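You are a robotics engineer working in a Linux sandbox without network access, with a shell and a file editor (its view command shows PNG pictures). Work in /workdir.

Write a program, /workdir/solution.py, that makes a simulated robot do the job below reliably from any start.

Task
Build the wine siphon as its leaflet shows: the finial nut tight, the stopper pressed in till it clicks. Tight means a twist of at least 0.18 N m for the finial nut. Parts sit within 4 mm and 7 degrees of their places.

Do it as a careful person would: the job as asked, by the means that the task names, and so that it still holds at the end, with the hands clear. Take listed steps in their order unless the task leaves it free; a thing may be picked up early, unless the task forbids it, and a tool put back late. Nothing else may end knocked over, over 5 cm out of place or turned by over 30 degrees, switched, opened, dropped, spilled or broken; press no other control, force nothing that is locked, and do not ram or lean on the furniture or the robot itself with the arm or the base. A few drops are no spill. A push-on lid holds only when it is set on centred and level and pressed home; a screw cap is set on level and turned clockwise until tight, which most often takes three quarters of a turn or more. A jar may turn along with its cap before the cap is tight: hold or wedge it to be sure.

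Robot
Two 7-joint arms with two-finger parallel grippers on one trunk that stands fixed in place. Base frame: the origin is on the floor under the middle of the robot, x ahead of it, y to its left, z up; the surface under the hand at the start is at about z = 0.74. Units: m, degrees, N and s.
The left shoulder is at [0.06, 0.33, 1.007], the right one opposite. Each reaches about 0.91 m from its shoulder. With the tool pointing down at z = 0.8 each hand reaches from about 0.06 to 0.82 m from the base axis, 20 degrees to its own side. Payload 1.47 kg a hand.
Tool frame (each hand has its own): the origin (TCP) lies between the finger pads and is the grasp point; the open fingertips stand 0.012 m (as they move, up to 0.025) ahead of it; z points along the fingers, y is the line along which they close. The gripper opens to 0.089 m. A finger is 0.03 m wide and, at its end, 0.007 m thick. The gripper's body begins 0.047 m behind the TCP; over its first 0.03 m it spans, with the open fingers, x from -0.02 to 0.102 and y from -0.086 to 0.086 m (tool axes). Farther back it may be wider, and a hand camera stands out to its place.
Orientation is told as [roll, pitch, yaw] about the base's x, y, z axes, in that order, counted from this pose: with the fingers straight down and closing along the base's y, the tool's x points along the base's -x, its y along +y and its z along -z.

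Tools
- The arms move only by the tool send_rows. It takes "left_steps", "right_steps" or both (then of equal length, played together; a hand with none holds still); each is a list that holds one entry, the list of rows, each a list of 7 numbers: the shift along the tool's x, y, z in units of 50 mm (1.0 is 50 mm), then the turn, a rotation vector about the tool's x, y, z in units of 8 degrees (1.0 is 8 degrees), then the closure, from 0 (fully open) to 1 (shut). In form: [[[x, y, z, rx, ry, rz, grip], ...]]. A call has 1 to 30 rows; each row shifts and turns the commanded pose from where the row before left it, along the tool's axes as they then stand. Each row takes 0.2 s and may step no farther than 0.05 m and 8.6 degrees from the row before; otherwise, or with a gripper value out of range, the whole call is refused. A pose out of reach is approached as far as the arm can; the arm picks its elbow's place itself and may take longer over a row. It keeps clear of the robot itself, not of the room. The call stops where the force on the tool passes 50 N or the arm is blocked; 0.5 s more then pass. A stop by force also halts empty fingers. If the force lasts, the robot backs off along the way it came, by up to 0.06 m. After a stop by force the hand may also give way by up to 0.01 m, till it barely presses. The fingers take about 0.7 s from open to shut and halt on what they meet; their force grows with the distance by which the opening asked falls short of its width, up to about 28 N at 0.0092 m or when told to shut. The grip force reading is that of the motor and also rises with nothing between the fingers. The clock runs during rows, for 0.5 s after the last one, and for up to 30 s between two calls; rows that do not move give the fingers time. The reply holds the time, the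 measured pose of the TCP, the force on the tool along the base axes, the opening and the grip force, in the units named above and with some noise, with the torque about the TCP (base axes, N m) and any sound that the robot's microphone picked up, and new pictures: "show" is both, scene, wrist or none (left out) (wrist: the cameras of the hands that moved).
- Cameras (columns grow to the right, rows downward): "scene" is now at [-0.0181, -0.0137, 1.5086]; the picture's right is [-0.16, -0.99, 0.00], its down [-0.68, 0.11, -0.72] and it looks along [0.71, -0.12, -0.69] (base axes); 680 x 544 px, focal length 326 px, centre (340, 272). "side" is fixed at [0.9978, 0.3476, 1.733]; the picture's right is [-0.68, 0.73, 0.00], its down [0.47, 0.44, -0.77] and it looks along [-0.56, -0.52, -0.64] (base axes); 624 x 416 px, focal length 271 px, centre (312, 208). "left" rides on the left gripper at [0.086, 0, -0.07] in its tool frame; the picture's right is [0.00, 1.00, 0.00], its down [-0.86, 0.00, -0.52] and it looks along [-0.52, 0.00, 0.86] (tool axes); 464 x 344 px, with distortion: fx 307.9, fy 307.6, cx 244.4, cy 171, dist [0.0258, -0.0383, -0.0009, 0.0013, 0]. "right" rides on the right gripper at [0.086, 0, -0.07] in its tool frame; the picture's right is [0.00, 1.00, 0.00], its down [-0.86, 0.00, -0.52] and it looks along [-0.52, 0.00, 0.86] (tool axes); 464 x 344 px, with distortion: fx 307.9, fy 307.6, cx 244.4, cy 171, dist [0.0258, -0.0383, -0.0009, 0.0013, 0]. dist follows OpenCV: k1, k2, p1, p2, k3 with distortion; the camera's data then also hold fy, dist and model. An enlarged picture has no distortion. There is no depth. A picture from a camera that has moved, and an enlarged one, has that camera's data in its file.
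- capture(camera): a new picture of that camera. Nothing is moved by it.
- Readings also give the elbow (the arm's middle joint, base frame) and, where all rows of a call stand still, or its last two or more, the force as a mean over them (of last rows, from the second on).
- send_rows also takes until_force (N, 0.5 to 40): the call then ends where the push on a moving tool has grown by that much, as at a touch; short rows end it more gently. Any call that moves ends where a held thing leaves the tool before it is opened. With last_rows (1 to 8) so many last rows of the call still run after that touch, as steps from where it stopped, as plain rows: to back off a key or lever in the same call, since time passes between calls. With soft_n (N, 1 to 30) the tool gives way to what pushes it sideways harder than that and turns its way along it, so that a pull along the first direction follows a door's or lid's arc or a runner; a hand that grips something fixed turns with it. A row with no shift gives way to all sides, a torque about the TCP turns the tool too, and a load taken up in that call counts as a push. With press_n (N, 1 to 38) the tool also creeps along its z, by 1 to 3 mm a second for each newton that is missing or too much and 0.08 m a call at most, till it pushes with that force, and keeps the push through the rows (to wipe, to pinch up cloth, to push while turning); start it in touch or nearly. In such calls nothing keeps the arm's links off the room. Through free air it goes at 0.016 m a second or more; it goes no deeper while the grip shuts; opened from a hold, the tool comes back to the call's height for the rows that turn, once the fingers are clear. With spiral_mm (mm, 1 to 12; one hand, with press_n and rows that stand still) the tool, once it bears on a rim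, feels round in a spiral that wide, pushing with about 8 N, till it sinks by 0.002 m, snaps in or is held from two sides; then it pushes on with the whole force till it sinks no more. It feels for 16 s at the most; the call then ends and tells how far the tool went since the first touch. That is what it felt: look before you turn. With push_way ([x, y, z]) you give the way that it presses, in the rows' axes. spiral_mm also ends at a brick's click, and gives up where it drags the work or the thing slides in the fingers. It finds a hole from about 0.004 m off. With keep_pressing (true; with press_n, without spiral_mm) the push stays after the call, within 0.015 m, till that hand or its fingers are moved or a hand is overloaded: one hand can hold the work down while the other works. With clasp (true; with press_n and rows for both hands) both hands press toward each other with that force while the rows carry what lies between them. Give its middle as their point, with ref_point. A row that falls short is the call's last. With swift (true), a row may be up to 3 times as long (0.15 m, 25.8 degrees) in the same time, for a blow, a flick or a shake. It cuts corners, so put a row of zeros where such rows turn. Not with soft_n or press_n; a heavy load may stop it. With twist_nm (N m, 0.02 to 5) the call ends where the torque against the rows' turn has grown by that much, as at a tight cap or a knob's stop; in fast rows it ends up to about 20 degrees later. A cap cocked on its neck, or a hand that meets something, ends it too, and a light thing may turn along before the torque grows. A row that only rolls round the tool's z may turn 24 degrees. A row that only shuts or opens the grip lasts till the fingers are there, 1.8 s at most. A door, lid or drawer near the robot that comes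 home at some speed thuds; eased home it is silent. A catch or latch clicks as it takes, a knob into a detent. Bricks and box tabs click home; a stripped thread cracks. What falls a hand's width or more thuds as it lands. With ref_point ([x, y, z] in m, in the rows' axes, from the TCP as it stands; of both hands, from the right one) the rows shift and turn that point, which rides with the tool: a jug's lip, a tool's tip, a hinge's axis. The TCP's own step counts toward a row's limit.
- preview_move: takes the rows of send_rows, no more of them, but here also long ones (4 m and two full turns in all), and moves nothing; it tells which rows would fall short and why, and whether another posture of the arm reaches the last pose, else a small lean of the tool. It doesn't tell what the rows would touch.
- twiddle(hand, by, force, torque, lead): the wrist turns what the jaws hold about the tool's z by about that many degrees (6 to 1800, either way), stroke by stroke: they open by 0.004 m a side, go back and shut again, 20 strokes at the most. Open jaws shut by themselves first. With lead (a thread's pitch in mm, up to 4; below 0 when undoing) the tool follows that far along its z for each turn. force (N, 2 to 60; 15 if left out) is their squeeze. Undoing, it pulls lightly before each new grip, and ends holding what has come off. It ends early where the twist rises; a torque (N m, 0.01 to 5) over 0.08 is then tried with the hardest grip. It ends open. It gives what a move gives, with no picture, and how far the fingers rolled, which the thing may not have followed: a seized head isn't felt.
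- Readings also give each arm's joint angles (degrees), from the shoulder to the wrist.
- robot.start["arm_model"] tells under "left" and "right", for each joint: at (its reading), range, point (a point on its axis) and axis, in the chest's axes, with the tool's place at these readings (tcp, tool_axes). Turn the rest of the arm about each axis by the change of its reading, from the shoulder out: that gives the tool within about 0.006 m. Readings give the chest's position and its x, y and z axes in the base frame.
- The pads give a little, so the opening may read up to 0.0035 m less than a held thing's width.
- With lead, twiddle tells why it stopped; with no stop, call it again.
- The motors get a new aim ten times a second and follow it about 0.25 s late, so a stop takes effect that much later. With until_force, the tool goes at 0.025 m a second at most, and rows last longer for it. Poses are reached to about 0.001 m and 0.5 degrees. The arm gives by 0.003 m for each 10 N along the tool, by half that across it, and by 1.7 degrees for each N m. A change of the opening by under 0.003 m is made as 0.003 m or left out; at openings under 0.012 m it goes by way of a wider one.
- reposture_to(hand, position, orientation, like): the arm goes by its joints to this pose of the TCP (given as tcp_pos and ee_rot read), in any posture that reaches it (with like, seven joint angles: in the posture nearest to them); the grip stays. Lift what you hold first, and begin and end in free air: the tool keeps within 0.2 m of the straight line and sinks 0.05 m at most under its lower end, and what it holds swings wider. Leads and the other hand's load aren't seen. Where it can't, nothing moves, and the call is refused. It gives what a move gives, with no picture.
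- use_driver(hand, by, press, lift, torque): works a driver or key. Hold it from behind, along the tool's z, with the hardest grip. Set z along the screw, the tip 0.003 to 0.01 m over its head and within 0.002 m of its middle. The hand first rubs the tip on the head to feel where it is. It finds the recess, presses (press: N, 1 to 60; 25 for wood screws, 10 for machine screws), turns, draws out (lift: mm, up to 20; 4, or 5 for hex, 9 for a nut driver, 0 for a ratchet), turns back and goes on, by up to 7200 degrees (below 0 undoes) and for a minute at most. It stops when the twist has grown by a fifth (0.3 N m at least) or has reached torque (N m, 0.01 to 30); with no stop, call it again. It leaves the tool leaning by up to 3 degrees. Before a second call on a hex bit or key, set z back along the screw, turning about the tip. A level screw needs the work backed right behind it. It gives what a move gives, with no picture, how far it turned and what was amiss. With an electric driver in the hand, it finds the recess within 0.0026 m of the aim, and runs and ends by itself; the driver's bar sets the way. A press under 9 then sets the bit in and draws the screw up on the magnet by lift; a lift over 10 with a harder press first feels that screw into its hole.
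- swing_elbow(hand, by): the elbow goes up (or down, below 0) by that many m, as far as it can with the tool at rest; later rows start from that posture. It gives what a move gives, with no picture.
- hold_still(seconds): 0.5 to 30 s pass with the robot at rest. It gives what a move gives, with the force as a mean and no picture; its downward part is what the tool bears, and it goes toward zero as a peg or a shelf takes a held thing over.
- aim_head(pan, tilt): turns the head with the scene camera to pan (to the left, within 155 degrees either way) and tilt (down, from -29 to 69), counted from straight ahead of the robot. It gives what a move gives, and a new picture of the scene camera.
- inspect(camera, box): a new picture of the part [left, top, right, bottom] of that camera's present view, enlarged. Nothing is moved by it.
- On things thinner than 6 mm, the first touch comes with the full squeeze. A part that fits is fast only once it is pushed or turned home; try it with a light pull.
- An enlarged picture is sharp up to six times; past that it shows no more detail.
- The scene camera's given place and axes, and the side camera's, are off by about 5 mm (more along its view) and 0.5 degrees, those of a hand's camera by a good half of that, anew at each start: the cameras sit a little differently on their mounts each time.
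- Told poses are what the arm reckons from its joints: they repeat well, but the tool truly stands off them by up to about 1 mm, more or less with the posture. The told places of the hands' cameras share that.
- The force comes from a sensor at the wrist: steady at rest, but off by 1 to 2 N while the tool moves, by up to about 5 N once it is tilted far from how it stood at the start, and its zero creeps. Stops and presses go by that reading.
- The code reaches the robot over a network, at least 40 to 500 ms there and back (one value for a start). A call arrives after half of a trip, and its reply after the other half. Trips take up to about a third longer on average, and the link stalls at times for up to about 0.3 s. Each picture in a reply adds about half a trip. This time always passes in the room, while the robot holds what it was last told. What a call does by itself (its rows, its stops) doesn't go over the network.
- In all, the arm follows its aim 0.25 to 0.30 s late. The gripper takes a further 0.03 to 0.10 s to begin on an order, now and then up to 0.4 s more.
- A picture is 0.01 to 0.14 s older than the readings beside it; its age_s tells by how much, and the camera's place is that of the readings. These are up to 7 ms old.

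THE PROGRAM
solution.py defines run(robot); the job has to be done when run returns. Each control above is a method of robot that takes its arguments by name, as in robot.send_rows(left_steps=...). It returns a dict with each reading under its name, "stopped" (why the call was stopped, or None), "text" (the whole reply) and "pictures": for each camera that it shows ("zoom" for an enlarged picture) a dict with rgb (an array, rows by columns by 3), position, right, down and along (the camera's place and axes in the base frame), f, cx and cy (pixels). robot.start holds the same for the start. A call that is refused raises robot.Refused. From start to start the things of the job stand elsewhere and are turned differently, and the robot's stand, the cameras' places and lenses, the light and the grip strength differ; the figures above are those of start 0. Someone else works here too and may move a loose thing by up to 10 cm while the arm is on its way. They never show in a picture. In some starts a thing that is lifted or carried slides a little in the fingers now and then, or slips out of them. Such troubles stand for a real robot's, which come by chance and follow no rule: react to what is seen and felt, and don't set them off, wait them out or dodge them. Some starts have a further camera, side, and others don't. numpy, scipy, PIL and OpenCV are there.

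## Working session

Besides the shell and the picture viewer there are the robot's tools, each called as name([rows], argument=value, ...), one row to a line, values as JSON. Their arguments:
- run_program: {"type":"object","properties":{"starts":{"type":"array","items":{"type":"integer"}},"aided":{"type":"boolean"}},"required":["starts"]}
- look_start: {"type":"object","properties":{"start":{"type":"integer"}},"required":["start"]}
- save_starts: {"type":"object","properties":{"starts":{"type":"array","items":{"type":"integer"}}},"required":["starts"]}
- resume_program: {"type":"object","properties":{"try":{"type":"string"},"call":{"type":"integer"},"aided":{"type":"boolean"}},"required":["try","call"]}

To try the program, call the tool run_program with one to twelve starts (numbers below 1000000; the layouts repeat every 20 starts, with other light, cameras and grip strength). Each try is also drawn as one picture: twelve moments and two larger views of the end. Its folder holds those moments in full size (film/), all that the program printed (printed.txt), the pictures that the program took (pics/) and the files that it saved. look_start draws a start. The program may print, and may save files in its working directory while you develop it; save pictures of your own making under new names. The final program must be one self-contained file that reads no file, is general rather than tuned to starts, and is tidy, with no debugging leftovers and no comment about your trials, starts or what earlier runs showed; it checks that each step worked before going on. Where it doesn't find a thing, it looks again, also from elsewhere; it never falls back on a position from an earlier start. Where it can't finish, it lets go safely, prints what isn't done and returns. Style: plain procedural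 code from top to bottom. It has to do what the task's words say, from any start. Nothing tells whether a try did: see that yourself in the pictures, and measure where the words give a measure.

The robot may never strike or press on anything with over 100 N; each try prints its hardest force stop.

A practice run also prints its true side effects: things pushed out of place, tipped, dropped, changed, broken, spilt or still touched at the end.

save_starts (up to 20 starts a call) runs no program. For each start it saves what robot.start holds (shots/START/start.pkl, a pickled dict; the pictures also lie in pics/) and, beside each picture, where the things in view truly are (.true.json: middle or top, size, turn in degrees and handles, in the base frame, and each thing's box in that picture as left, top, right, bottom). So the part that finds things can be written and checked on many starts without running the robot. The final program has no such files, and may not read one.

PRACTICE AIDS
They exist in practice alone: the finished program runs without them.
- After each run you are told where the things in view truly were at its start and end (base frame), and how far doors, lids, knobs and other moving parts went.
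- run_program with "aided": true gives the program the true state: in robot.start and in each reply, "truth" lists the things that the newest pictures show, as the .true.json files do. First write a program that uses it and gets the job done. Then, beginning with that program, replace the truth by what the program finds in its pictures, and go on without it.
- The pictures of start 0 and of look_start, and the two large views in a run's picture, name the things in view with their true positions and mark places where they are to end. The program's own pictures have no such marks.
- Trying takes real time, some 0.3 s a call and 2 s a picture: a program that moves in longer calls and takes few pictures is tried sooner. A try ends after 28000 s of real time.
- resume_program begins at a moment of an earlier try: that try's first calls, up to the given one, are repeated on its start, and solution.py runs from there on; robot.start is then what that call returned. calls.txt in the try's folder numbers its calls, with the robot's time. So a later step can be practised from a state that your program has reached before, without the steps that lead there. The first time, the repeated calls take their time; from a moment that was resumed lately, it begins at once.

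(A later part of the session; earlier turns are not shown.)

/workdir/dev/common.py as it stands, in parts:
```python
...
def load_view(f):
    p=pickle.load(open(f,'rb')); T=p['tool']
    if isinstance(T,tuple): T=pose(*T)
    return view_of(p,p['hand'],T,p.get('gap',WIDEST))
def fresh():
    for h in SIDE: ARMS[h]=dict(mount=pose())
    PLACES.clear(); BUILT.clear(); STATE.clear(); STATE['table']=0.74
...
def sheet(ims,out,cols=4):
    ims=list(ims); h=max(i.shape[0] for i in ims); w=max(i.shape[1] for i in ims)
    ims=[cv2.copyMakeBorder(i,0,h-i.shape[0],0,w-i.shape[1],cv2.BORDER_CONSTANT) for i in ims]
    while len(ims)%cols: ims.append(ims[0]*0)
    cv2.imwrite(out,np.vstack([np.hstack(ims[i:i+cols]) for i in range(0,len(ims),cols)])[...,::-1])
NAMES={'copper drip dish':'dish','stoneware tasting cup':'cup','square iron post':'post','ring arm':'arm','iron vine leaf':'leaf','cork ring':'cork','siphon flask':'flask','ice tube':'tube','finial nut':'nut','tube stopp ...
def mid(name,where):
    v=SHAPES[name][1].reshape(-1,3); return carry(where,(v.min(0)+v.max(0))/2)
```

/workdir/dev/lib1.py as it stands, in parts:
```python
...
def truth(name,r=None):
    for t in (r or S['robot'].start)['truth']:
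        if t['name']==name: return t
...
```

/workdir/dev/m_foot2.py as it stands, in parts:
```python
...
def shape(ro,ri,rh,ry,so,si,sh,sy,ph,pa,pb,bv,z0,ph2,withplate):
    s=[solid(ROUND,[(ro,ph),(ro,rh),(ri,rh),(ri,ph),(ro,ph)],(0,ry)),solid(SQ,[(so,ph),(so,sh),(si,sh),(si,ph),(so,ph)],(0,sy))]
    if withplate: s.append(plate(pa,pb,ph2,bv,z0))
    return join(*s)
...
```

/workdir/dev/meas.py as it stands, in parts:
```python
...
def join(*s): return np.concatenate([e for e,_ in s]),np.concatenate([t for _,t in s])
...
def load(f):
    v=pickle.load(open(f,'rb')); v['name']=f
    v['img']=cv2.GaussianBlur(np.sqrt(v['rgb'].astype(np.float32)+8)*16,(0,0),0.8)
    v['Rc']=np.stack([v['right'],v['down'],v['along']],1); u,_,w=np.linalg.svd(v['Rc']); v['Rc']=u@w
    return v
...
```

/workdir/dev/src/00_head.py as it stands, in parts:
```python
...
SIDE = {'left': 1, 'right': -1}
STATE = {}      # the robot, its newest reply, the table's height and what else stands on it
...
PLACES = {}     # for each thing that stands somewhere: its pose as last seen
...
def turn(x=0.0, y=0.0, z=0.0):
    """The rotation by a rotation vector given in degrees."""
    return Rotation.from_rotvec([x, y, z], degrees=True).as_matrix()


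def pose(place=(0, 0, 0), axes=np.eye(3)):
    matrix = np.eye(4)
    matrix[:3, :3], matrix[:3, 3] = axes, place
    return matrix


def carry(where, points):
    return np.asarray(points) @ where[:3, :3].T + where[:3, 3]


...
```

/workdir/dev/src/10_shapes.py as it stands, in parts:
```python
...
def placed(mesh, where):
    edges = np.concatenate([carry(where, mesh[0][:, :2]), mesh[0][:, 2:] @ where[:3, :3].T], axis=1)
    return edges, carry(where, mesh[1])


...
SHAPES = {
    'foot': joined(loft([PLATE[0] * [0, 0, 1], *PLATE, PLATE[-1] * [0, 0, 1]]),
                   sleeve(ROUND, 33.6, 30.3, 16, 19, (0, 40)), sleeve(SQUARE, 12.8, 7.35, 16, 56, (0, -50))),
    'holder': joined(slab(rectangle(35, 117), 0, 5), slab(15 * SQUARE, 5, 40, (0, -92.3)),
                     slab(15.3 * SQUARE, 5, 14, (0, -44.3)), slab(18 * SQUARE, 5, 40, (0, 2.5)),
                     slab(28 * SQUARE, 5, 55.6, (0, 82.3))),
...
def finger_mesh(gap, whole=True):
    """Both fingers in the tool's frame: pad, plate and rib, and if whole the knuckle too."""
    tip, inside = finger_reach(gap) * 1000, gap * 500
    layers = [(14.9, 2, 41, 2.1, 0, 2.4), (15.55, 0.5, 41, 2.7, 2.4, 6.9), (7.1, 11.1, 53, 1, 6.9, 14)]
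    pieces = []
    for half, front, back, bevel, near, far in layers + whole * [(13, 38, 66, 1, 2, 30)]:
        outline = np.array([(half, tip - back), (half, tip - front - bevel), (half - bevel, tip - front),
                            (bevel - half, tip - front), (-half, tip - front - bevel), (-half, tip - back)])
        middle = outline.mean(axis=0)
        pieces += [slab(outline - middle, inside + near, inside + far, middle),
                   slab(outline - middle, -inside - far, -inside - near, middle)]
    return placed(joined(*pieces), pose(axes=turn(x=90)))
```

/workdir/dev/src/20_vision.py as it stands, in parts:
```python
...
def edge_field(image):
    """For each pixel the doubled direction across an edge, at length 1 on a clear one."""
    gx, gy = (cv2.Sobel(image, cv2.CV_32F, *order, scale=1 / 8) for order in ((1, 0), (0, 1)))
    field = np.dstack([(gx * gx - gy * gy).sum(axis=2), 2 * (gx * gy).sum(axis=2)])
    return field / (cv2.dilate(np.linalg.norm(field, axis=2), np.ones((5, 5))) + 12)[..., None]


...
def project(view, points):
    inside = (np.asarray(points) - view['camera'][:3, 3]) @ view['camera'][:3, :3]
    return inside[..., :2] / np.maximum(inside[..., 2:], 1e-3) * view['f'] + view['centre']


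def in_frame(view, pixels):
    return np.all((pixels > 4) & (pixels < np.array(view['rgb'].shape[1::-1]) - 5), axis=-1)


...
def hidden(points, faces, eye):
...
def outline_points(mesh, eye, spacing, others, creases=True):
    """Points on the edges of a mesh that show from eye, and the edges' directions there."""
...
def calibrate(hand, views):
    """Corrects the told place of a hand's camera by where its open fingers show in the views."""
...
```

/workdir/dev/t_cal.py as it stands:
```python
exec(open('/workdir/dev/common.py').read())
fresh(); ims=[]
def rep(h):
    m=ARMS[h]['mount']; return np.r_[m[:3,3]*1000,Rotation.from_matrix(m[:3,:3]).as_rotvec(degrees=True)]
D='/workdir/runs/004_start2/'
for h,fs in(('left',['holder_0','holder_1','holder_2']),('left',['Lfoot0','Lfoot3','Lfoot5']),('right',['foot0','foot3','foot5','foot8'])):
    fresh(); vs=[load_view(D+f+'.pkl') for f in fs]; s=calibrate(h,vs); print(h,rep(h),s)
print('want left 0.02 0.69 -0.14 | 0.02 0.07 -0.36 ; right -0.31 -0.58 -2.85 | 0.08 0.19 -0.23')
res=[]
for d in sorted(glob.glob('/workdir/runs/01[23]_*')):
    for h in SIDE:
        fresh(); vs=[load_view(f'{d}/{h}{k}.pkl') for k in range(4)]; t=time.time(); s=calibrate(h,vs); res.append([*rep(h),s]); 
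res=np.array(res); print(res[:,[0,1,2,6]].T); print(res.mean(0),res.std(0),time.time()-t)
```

View /tmp/a.png

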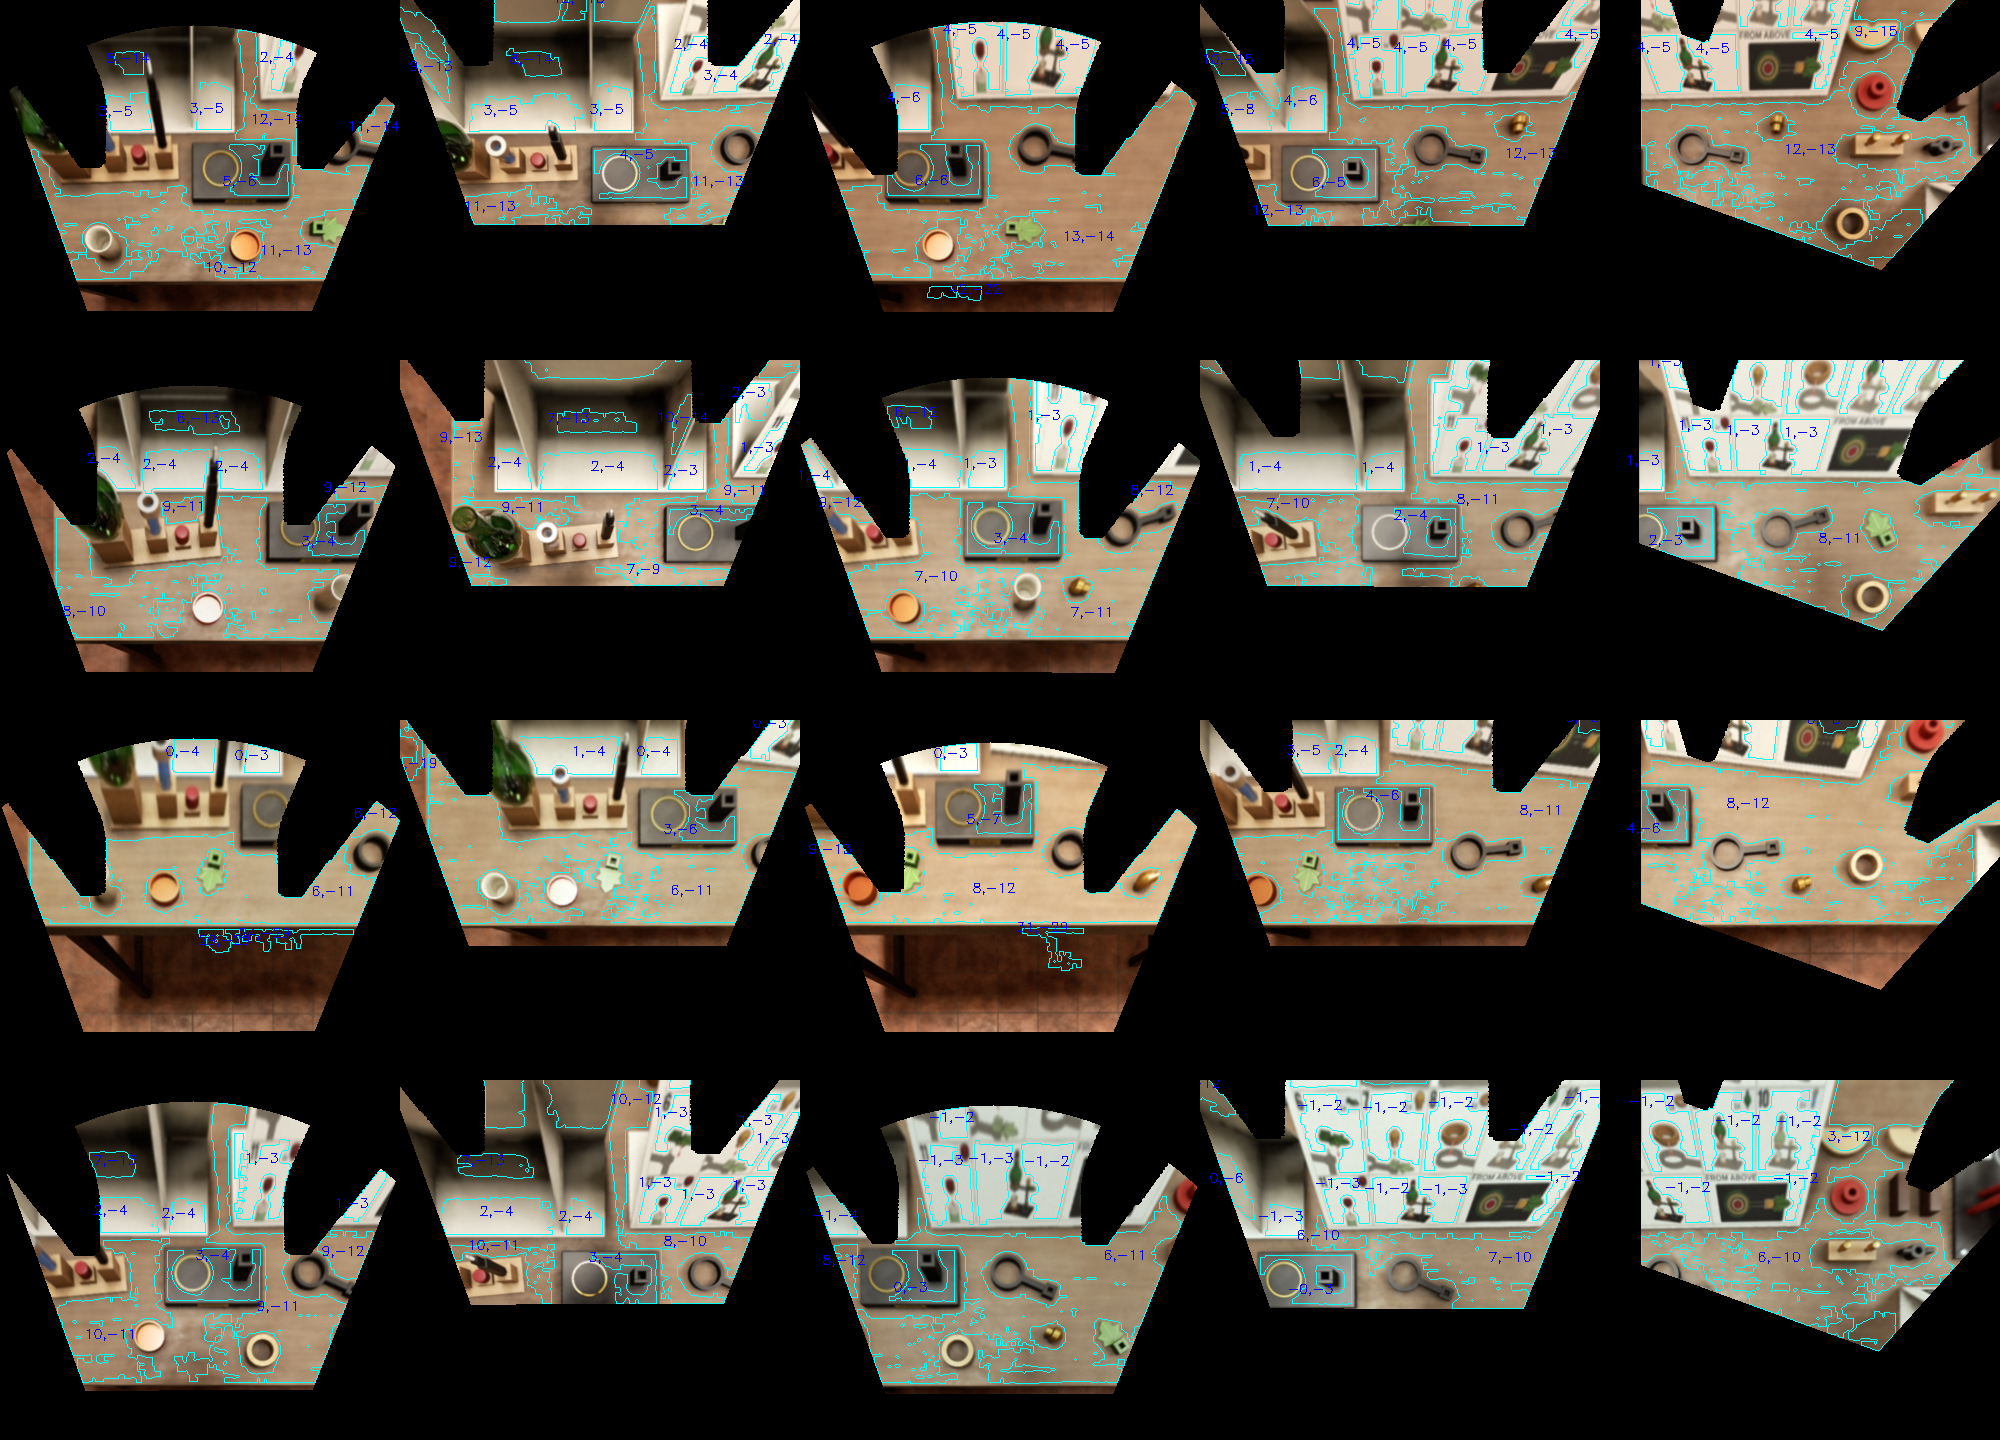

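```bash
cd /workdir/dev; cat > src/25_find.py <<'E'
# ---------------------------------------------------------------- finding things on the table

CELL = 0.002
GRID = (432, 720)
CORNER = np.array([0.1, -0.8])
CELLS = np.stack(np.meshgrid(*map(np.arange, GRID), indexing='ij'), axis=2) * CELL + CORNER


def disc(radius):
    return cv2.getStructuringElement(cv2.MORPH_ELLIPSE, (2 * radius + 1, 2 * radius + 1))


def grown(mask, radius):
    return cv2.dilate(mask.astype(np.uint8), disc(radius)) > 0


def painted(shape, triangles):
    mask = np.zeros(shape, np.uint8)
    for triangle in np.clip(triangles, -3000, 3000).round().astype(np.int32):
        cv2.fillConvexPoly(mask, triangle, 1)
    return mask


def footprint(mesh):
    return painted(GRID, ((mesh[1][..., :2] - CORNER) / CELL)[..., ::-1]) > 0


def from_above(view, level, left_out=()):
    """The view laid flat on a level over the table, and the cells that it shows past what is left out."""
    eye, height = view['camera'][:3, 3], STATE['table'] + level
    lens = np.array([[view['f'], 0, view['centre'][0]], [0, view['f'], view['centre'][1]], [0, 0, 1]])
    warp = lens @ view['camera'][:3, :3].T @ np.column_stack([[0, CELL, 0], [CELL, 0, 0], [*CORNER, height] - eye])
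    covered = painted(view['rgb'].shape[:2], project(view, np.concatenate([view['fingers'], *left_out])))
    clear = cv2.erode(255 - 255 * covered, disc(5), borderValue=0)
    smooth = cv2.GaussianBlur(view['image'], (0, 0), max(0.3, 0.4 * CELL * view['f'] / (eye[2] - height) - 0.5))
    image, shown = (cv2.warpPerspective(layer, warp, GRID[::-1], flags=cv2.INTER_LINEAR | cv2.WARP_INVERSE_MAP)
                    for layer in (smooth, clear))
    near = np.hypot(*(CELLS - eye[:2]).T).T < 1.7 * (eye[2] - height)
    return np.maximum(image, 1), (shown > 250) & near


def edge_map(views, level):
    total, count = np.zeros((*GRID, 2), np.float32), np.full(GRID, 0.5, np.float32)
    for view in views:
        image, shown = from_above(view, level)
        total += edge_field(image) * shown[..., None]
        count += shown
    return cv2.GaussianBlur(total / count[..., None], (0, 0), 0.7)


def tint(image):
    return np.log(image[..., ::2] / image[..., 1:2])


def wood_tint(views):
    """The tint of the table's top, as it shows around the foot."""
    plate = footprint(placed(SHAPES['foot'], PLACES['foot']))
    around = grown(plate, 25) & ~grown(plate, 10)
    flat = [from_above(view, 0) for view in views]
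    return np.median(np.concatenate([tint(image[shown & around]) for image, shown in flat]), axis=0)


def bare_wood(views):
    """The cells where some view shows the table's top: smooth, wide and of its tint."""
    bare = np.zeros(GRID, bool)
    for view in views:
        image, shown = from_above(view, 0)
        slope = sum((cv2.Sobel(image, cv2.CV_32F, *order, scale=1 / 8) ** 2).sum(axis=2) for order in ((1, 0), (0, 1)))
        calm, tints, wood = shown & (slope < 90), tint(cv2.blur(image, (3, 3))), STATE['wood']
        for _ in range(3):
            alike = calm & (np.linalg.norm(tints - wood, axis=2) < 0.05)
            wood = np.median(tints[alike], axis=0) if alike.any() else wood
        alike = cv2.morphologyEx(alike.astype(np.uint8), cv2.MORPH_OPEN, disc(1))
        _, labels, stats, _ = cv2.connectedComponentsWithStats(alike, connectivity=4)
        bare |= (labels > 0) & (stats[labels, cv2.CC_STAT_AREA] > 500)
    return bare


def proposals(views, mesh, period, region, bare=None):
    """Likely poses of a mesh that stands on the table: its outline shows, with bare wood around it."""
    points, directions = outline_points(mesh, np.array([0.001, 0.002, 5]), CELL / 2, [])
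    flat = abs(directions[:, 2]) < 0.5
    level = np.median(points[flat, 2])
    kept = flat & (abs(points[:, 2] - level) < 0.0055)
    layers = [(edge_map(views, level).view(np.complex64)[..., 0], points[kept] @ [1, 1j, 0],
               (directions[kept] @ [1, 1j, 0]) ** 2 / kept.sum(), 2)]
    if bare is not None:
        under = footprint(placed(mesh, pose([0.5, 0, 0])))
        around = grown(under, 12) & ~grown(under, 6)
        weights = 0.2 * around / around.sum() - 0.2 * under / under.sum()
        layers.append((bare.astype(np.float32), CELLS[weights != 0] @ [1, 1j] - 0.5, weights[weights != 0], 0))
    spectra = [fft.fft2(layer[0]) for layer in layers]
    best, best_yaw = np.full(GRID, -1, np.float32), np.zeros(GRID)
    for yaw in np.arange(0, math.radians(period or 1), 0.006 / abs(points[:, :2]).max()):
        product = 0
        for spectrum, (_, places, weights, spin) in zip(spectra, layers):
            template = np.zeros(GRID, np.complex64)
            at = np.round(places * np.exp(1j * yaw) / -CELL)
            np.add.at(template, (at.real.astype(int), at.imag.astype(int)), weights * np.exp(1j * spin * yaw))
            product = product + spectrum * fft.fft2(template)
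        score = fft.ifft2(product).real
        best_yaw[score > best] = math.degrees(yaw)
        best = np.maximum(best, score)
    best[~region] = -1
    found = []
    for _ in range(4):
        cell = np.unravel_index(best.argmax(), GRID)
        found.append((pose([*CELLS[cell], STATE['table']], turn(z=best_yaw[cell])), best[cell]))
        cv2.circle(best, (int(cell[1]), int(cell[0])), 10, -1, -1)
    return found


E
cat > t_det.py <<'E'
exec(open('/workdir/dev/common.py').read())
def load_set(d):
    fresh(); views=[]
    for h in SIDE:
        vs=[load_view(f) for f in sorted(glob.glob(f'{d}/{h}?.pkl'))]; calibrate(h,vs); views+=vs
    tr={NAMES[t['name']]:t for t in pickle.load(open(d+'/truth.pkl','rb')) if t['name'] in NAMES}
    return views,tr
PERIOD = {'foot': 360, 'full holder': 360, 'arm': 360, 'leaf': 360, 'post': 90}
if __name__=='__main__':
  LY=pose([-0.0176,0,0.0134],turn(y=90)); ims=[]
  for d in sorted(glob.glob('/workdir/runs/01[23]_*')):
    views,tr=load_set(d); t=time.time(); out=[]; bare=None
    for name in ['foot','full holder','dish','cup','arm','leaf','cork','nut']:
        mesh=SHAPES[name] if name!='nut' else placed(SHAPES[name],LY)
        ps=proposals(views,mesh,PERIOD.get(name,360*(name=='nut')),np.ones(CELLS.shape[:2],bool),bare)
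        if name=='foot': PLACES['foot']=ps[0][0]; STATE['wood']=wood_tint(views); bare=bare_wood(views); ims.append(np.dstack([bare[::-1,::-1][60:400,40:700]*np.uint8(200)]*3))
        n=name.split()[-1]
        if n not in tr: out.append(n+'?'); continue
        c=np.array(tr[n]['centre'][:2]); ds=[np.linalg.norm((mid(n,p) if n!='nut' else p[:3,3])[:2]-c) for p,s in ps]; k=int(np.argmin(ds))
        out.append(f"{n}:{k if ds[k]<0.015 else 'X'} {ps[k][1]:.2f}/{ps[1 if k==0 else 0][1]:.2f}")
    print(d[-7:],' | '.join(out),round(time.time()-t,1),flush=True)
  sheet(ims,'/tmp/a.png',3)
E
python3 t_det.py
```

```text
_start0 foot:0 0.35/0.26 | holder:0 0.34/0.26 | dish:1 0.47/0.50 | cup:0 0.44/0.26 | arm:0 0.46/0.32 | leaf:0 0.40/0.34 | cork:0 0.73/0.40 | nut:0 0.37/0.37 11.7
start21 foot:0 0.41/0.28 | holder:0 0.28/0.25 | dish:0 0.47/0.46 | cup:0 0.50/0.32 | arm:0 0.48/0.36 | leaf:0 0.42/0.30 | cork:0 0.64/0.40 | nut:2 0.36/0.37 11.5
start22 foot:0 0.41/0.29 | holder:0 0.35/0.24 | dish:2 0.41/0.46 | cup:0 0.49/0.32 | arm:0 0.45/0.31 | leaf:0 0.44/0.31 | cork:0 0.65/0.39 | nut:0 0.42/0.37 10.3
start23 foot:0 0.42/0.29 | holder:0 0.35/0.24 | dish:1 0.48/0.49 | cup:0 0.52/0.33 | arm:0 0.49/0.35 | leaf:0 0.39/0.32 | cork:0 0.66/0.44 | nut:1 0.38/0.42 9.8
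start24 foot:0 0.39/0.27 | holder:0 0.33/0.22 | dish:0 0.49/0.48 | cup:0 0.52/0.28 | arm:0 0.48/0.36 | leaf:0 0.37/0.30 | cork:0 0.71/0.44 | nut:0 0.43/0.36 9.9
start25 foot:0 0.40/0.26 | holder:0 0.27/0.22 | dish:0 0.53/0.48 | cup:0 0.47/0.29 | arm:0 0.47/0.34 | leaf:0 0.40/0.31 | cork:0 0.66/0.39 | nut:0 0.42/0.38 9.8
start26 foot:0 0.40/0.27 | holder? | dish:2 0.51/0.54 | cup:0 0.48/0.28 | arm:0 0.50/0.37 | leaf:0 0.43/0.32 | cork:0 0.68/0.45 | nut:0 0.40/0.39 9.8
start27 foot:0 0.42/0.29 | holder:0 0.32/0.24 | dish:0 0.47/0.46 | cup:0 0.43/0.33 | arm:0 0.47/0.33 | leaf:0 0.41/0.31 | cork:0 0.60/0.41 | nut:0 0.41/0.39 10.1
start28 foot:0 0.41/0.27 | holder? | dish:0 0.51/0.45 | cup:0 0.52/0.34 | arm:0 0.45/0.33 | leaf:0 0.40/0.30 | cork:0 0.65/0.39 | nut:0 0.41/0.37 10.5
start29 foot:0 0.41/0.28 | holder:0 0.28/0.22 | dish:1 0.48/0.49 | cup:0 0.53/0.33 | arm:0 0.48/0.35 | leaf:0 0.41/0.32 | cork:0 0.70/0.40 | nut:1 0.40/0.40 14.8
start30 foot:0 0.41/0.28 | holder:0 0.38/0.24 | dish:0 0.47/0.46 | cup:0 0.49/0.33 | arm:0 0.45/0.32 | leaf:0 0.41/0.28 | cork:0 0.64/0.39 | nut:2 0.34/0.36 15.3
```

View /tmp/a.png

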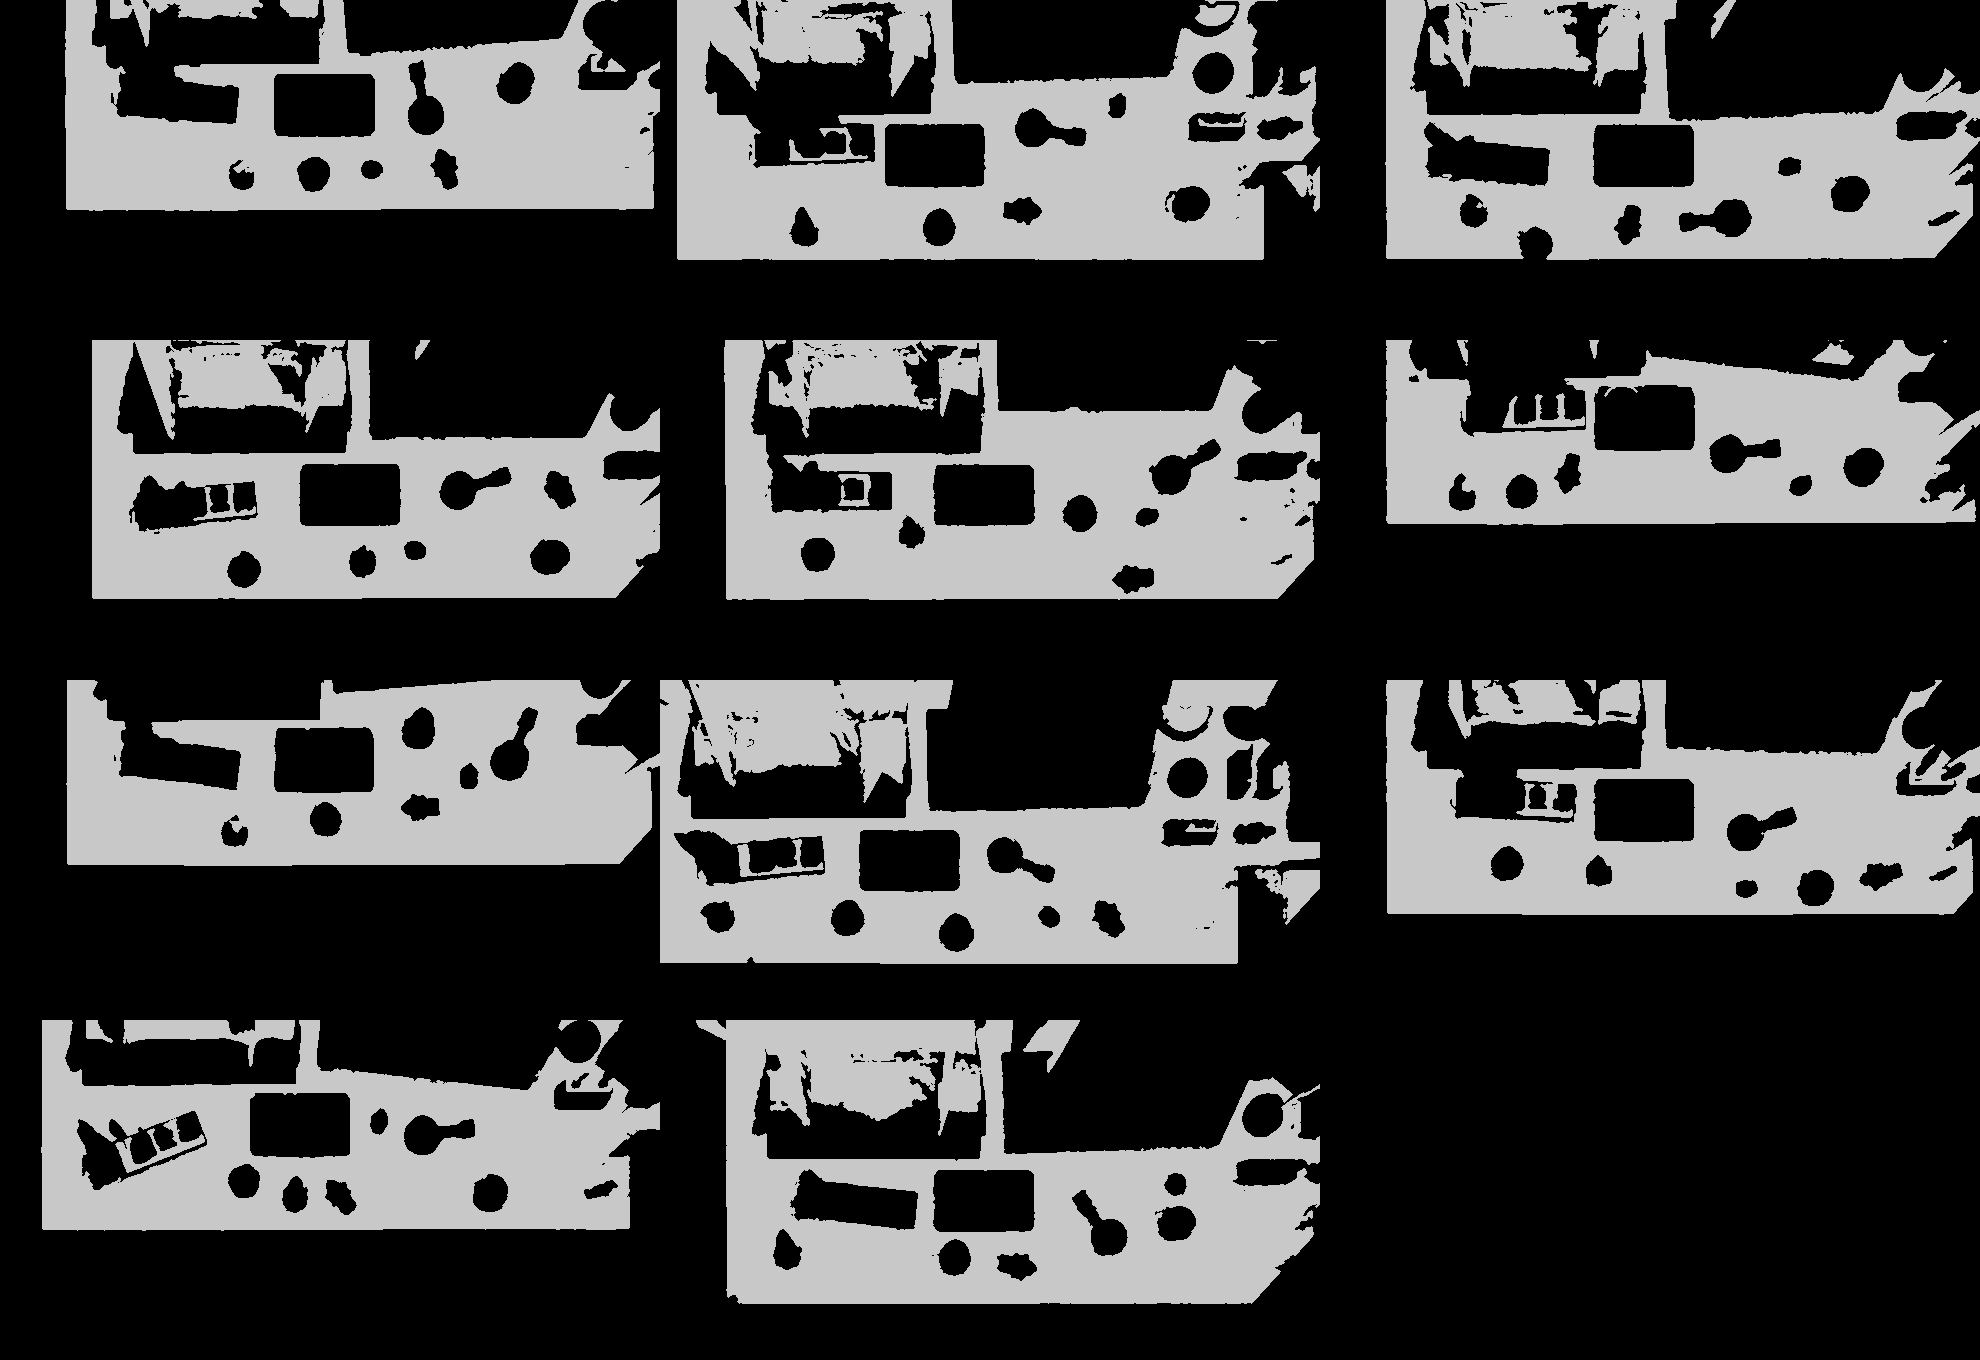

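```bash
cd /workdir/dev; cat > t_fit.py <<'E'
__name__='x'; exec(open('/workdir/dev/t_det.py').read())
def best_views(views,mesh,where,count=4):
    pts=carry(where,mesh[0][:,0]); 
    def merit(v):
        shown=in_frame(v,project(v,pts))&~hidden(pts,v['fingers'],v['camera'][:3,3])
        return shown.mean()**2/np.linalg.norm(where[:3,3]-v['camera'][:3,3])*(shown.mean()>0.3)
    m=[merit(v) for v in views]; return [views[k] for k in np.argsort(m)[::-1][:count] if m[k]>0]
LY=pose([-0.0197,0,0.0134],turn(y=90)); B=[]
for d in sorted(glob.glob('/workdir/runs/01[23]_*')):
    views,tr=load_set(d); t=time.time(); out=[]; bare=None; region=np.ones(GRID,bool)
    for name in ['foot','full holder','cork','arm','cup','leaf','dish','nut']:
        rest=LY if name=='nut' else pose(); mesh=placed(SHAPES[name],rest); per=PERIOD.get(name,360*(name=='nut'))
        ps=proposals(views,mesh,per,region,bare); res=[]
        for g,s in ps[:2]:
            for flip in (0,180)[:1+(name in('foot','full holder','nut'))]:
                g2=g@pose(axes=turn(z=flip)); w,sh=fit(best_views(views,mesh,g2),mesh,g2,(3,3,5 if name=='foot' else 1,0,0,(15 if name=='nut' else 3)*(per>0))); res.append((sh,s,w))
        res.sort(key=lambda r:-r[0]-r[1]); w=res[0][2]; PLACES[name]=w@rest; region&=~grown(footprint(placed(mesh,w)),5)
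        if name=='foot':
            STATE['wood']=wood_tint(views); bare=bare_wood(views)
            for v in best_views(views,mesh,w,8):
                w1,s1=fit([v],mesh,w,(3,3,5,0,0,1)); B.append([*(v['camera'][:3,:3].T@(mid('foot',w1)-tr['foot']['centre'])*1000),*(mid('foot',w1)-tr['foot']['centre'])*1000])
        n=name.split()[-1]
        if n not in tr: out.append(n+'?'); continue
        e=(mid(n,w@rest)-tr[n]['centre'])*1000
        out.append(f"{n} {res[0][0]:.2f}/{res[1][0]:.2f} "+','.join(f'{x:.0f}' for x in e))
    print(d[-2:],' | '.join(out),round(time.time()-t),flush=True)
B=np.array(B); print(len(B),np.median(B,0),B.std(0))
E
python3 t_fit.py
```

```text
t0 foot 0.66/0.47 3,1,-6 | holder 0.69/0.35 -2,2,-1 | cork 0.75/0.55 0,-1,0 | arm 0.70/0.54 0,-1,-1 | cup 0.54/0.38 -1,2,-0 | leaf 0.62/0.19 0,-1,-1 | dish 0.57/0.50 -0,3,-2 | nut 0.51/0.44 2,-0,-0 19
21 foot 0.79/0.50 1,-0,-0 | holder 0.70/0.36 -1,-0,-0 | cork 0.78/0.51 -1,-1,-0 | arm 0.71/0.55 1,-1,-2 | cup 0.63/0.41 -0,-1,1 | leaf 0.64/0.16 -0,-1,-0 | dish 0.67/0.41 1,-1,-0 | nut 0.61/0.44 0,-2,-2 19
22 foot 0.79/0.54 1,1,-0 | holder 0.62/0.34 1,0,-1 | cork 0.82/0.46 2,1,-0 | arm 0.76/0.55 1,0,-1 | cup 0.55/0.31 2,1,1 | leaf 0.65/0.18 1,0,-1 | dish 0.53/0.43 49,-393,-1 | nut 0.51/0.31 1,1,0 19
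23 foot 0.72/0.51 1,-0,0 | holder 0.69/0.39 1,-0,-1 | cork 0.72/0.56 3,-2,-0 | arm 0.70/0.53 3,-1,-0 | cup 0.46/0.34 -0,-0,0 | leaf 0.64/0.16 3,-3,0 | dish 0.60/0.57 2,-1,-1 | nut 0.47/0.32 3,-1,-1 19
24 foot 0.70/0.35 1,0,0 | holder 0.66/0.37 1,2,0 | cork 0.84/0.57 -0,0,0 | arm 0.78/0.62 -1,0,0 | cup 0.61/0.29 1,0,1 | leaf 0.66/0.23 1,-1,0 | dish 0.65/0.46 1,1,-0 | nut 0.57/0.35 -0,0,1 18
25 foot 0.74/0.53 2,1,0 | holder 0.67/0.38 2,1,-1 | cork 0.78/0.49 3,-0,1 | arm 0.73/0.57 2,-1,0 | cup 0.60/0.41 1,1,0 | leaf 0.58/0.16 2,0,0 | dish 0.63/0.50 1,1,-1 | nut 0.54/0.34 2,-0,1 19
26 foot 0.71/0.51 -1,1,-0 | holder? | cork 0.65/0.50 -2,1,-0 | arm 0.62/0.48 1,2,-2 | cup 0.59/0.27 -1,-0,1 | leaf 0.63/0.18 1,1,-1 | dish 0.54/0.49 111,-363,-2 | nut 0.35/0.29 -0,2,-1 19
27 foot 0.68/0.47 1,0,1 | holder 0.66/0.36 3,0,-1 | cork 0.75/0.53 2,-0,-1 | arm 0.68/0.55 1,0,-0 | cup 0.64/0.31 2,1,0 | leaf 0.64/0.25 1,-1,-0 | dish 0.65/0.53 2,1,-1 | nut 0.50/0.26 1,-0,-1 19
28 foot 0.74/0.50 0,1,0 | holder? | cork 0.81/0.55 0,0,-1 | arm 0.72/0.56 -0,0,-1 | cup 0.58/0.41 -0,-0,1 | leaf 0.62/0.22 -0,-0,-1 | dish 0.64/0.55 1,-0,-1 | nut 0.48/0.43 0,0,-1 20
29 foot 0.72/0.48 2,-1,-3 | holder 0.69/0.38 -1,1,-1 | cork 0.77/0.53 -0,-2,0 | arm 0.72/0.56 1,-3,-1 | cup 0.58/0.40 0,-1,-1 | leaf 0.59/0.19 0,-1,-2 | dish 0.58/0.47 -0,0,-2 | nut 0.43/0.31 1,-2,-2 21
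30 foot 0.84/0.54 1,1,0 | holder 0.71/0.39 1,1,-0 | cork 0.83/0.54 1,1,0 | arm 0.75/0.51 1,-0,-1 | cup 0.63/0.38 2,1,0 | leaf 0.70/0.22 1,0,0 | dish 0.66/0.43 1,1,0 | nut 0.40/0.34 -2,2,0 20
47 [ 0.11  1.05  1.23  1.57  0.11 -0.76] [0.97 1.36 1.53 1.2  1.   1.65]
```

```bash
cd /workdir/dev; sed -i 's/layers = \[(14.9, 2, 41, 2.1, 0, 2.4), (15.55, 0.5, 41, 2.7, 2.4, 6.9), (7.1, 11.1, 53, 1, 6.9, 14)\]/layers = [(15.3, 1.4, 41, 2.1, 0, 2.4), (15.9, 0, 41, 2.7, 2.4, 6.9), (7.5, 10.5, 53, 1, 6.9, 14)]/' src/10_shapes.py
cat > t_col.py <<'E'
__name__='x'; exec(open('/workdir/dev/t_det.py').read())
def colour(v,mesh):
    m=painted(v['rgb'].shape[:2],project(v,mesh[1]))>painted(v['rgb'].shape[:2],project(v,v['fingers']))
    return (np.median(tint(v['image'][m]),axis=0)-STATE['wood'])*100 if m.sum()>150 else None
res={}
for d in sorted(glob.glob('/workdir/runs/01[23]_*')):
    views,tr=load_set(d); c=tr['foot']['centre']; PLACES['foot']=pose([c[0],c[1],0.74]); STATE['wood']=wood_tint(views)
    allt=pickle.load(open(d+'/truth.pkl','rb'))
    for n in ['dish','cup','cork','nut','leaf','arm','foot']:
        if n not in tr: continue
        c=tr[n]['centre']; R=turn(z=tr[n]['yaw']); w=pose([0,0,0],R); w[:3,3]=np.array(c)-mid(n,w)
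        for v in views:
            if in_frame(v,project(v,c)):
                k=colour(v,placed(SHAPES[n],w))
                if k is not None: res.setdefault(n,[]).append(k)
for n,r in res.items(): print(n,len(r),np.percentile(r,[2,10,50,90,98],axis=0).T.round(0).tolist())
print([ (t['name'],t['size']) for t in allt if t['name'] not in NAMES])
E
python3 t_col.py; python3 t_cal.py | tail -1
```

```text
dish 37 [[-7.0, -6.0, 6.0, 19.0, 25.0], [-21.0, -20.0, -12.0, 5.0, 8.0]]
cup 36 [[-6.0, -6.0, -3.0, -0.0, 2.0], [-4.0, -3.0, -0.0, 4.0, 5.0]]
cork 31 [[-5.0, -4.0, -1.0, 3.0, 5.0], [-9.0, -8.0, -3.0, -1.0, 0.0]]
nut 35 [[4.0, 5.0, 7.0, 10.0, 11.0], [-31.0, -27.0, -23.0, -17.0, -13.0]]
leaf 34 [[-20.0, -19.0, -15.0, -12.0, -10.0], [-19.0, -16.0, -11.0, -3.0, 1.0]]
arm 43 [[-2.0, -2.0, 0.0, 1.0, 2.0], [-1.0, -1.0, 0.0, 2.0, 2.0]]
foot 46 [[-7.0, -6.0, -4.0, -1.0, 1.0], [-0.0, 1.0, 3.0, 6.0, 7.0]]
[('siphon leaflet', [0.42, 0.193, 0.265]), ('tap leaflet', [0.42, 0.193, 0.265])]
[-0.18  1.1  -1.01  0.06  0.01 -0.01  0.65] [1.66 2.16 4.33 0.05 0.07 0.15 0.04] 0.5330600738525391
```

```bash
cd /workdir; grep -h "twiddle" runs/0*/solution.py | sort -u | cut -c1-260; grep -h -i "twiddle\|rolled" runs/0*/printed.txt | cut -c1-420 | head -12; grep -h -o "[^']*row's line[^']*" runs/0*/printed.txt | cut -c1-300 | sort -u | head -3
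python3 - <<'E'
import json,glob,numpy as np
for s in range(20):
    T={}
    for f in glob.glob(f'shots/{s}/pics/*.true.json')+glob.glob(f'shots/{s}/*.true.json'):
        j=json.load(open(f)); j=j if isinstance(j,list) else j.get('things',j)
        for t in j: T[t['name']]=t
    c=T['siphon foot']['centre']; p=np.array([c[0],c[1]-0.05,0.90+0.247])
    d=[np.hypot(np.hypot(p[0]-0.06,p[1]-y)-0.076,p[2]-1.007) for y in (0.33,-0.33)]
    print(s,c[:2],np.round(d,3),end=' ; ')
E
```

```text
        S['r']=robot.twiddle(hand=h,by=360 if k<2 else 720,lead=1.0,torque=0.25); st('tw',h); print(S['r']['text'].split('head pan')[1]); tr(['nut','arm','vine','post','foot'])
tw [0.5296, -0.1404, 0.9246] [-0.1, 0.4, 90.3] F [-0.3, 0.7, 0.0] T [-0.1, -0.04, 0.0] gap 0.0409  {'fingers rolled': 360.0, 'strokes': 3}
fingers rolled: 360.0
tw [0.5289, -0.1407, 0.9251] [-0.1, 0.2, 90.1] F [0.2, 0.5, 0.4] T [-0.08, 0.02, 0.0] gap 0.0409  {'fingers rolled': 360.0, 'strokes': 3}
fingers rolled: 360.0
tw [0.5271, -0.1398, 0.9237] [-0.2, 1.1, 89.9] F [0.1, 0.5, 0.1] T [-0.06, 0.02, 0.01] gap 0.0409  {'fingers rolled': 720.0, 'strokes': 5}
fingers rolled: 720.0
tw [0.5267, -0.1391, 0.922] [0.2, 1.0, 89.7] F [0.4, 0.7, -0.4] T [-0.1, 0.06, 0.02] gap 0.0409  {'fingers rolled': 720.0, 'strokes': 5}
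fingers rolled: 720.0
tw [0.5282, -0.1396, 0.9217] [0.8, -0.9, -148.9] F [0.1, 0.8, -0.4] T [-0.12, 0.02, 0.0] gap 0.0409 the twist at the wrist rose to the torque asked for {'fingers rolled': 273.0, 'strokes': 4}
fingers rolled: 273.0
 back [0.5153, 0.1778, 0.8313] [-0.3, -0.2, -5.0] F [-0.2, 0.2, 0.1] T [-0.05, -0.03, -0.01] gap 0.0 22.8 stopped in row 5 (left hand): the force on the tool changed by as much as was asked; the commanded pose now lies on the row's line, as far along as the tool got ["left joints allow a turn about 
 back [0.5171, 0.2222, 0.8514] [-0.4, 0.0, -5.0] F [-0.3, 0.3, 0.7] T [-0.03, -0.01, 0.0] gap 0.0 22.5 stopped in row 12 (left hand): the force on the tool changed by as much as was asked; the commanded pose now lies on the row's line, as far along as the tool got ["left joints allow a turn about th
 back [0.524, 0.3025, 0.8957] [0.0, -0.3, -5.0] F [-0.4, 0.4, 0.9] T [0.03, -0.09, 0.01] gap 0.0308 27.7 stopped in row 16 (left hand): the force on the tool changed by as much as was asked; the commanded pose now lies on the row's line, as far along as the tool got ["left joints allow a turn about 
0 [0.63, -0.09] [0.677 0.543] ; 1 [0.53, 0.01] [0.541 0.496] ; 2 [0.53, -0.09] [0.605 0.453] ; 3 [0.53, -0.14] [0.64  0.437] ; 4 [0.53, -0.09] [0.605 0.453] ; 5 [0.68, -0.09] [0.716 0.589] ; Traceback (most recent call last):
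  File "<stdin>", line 7, in <module>
KeyError: 'siphon foot'
```

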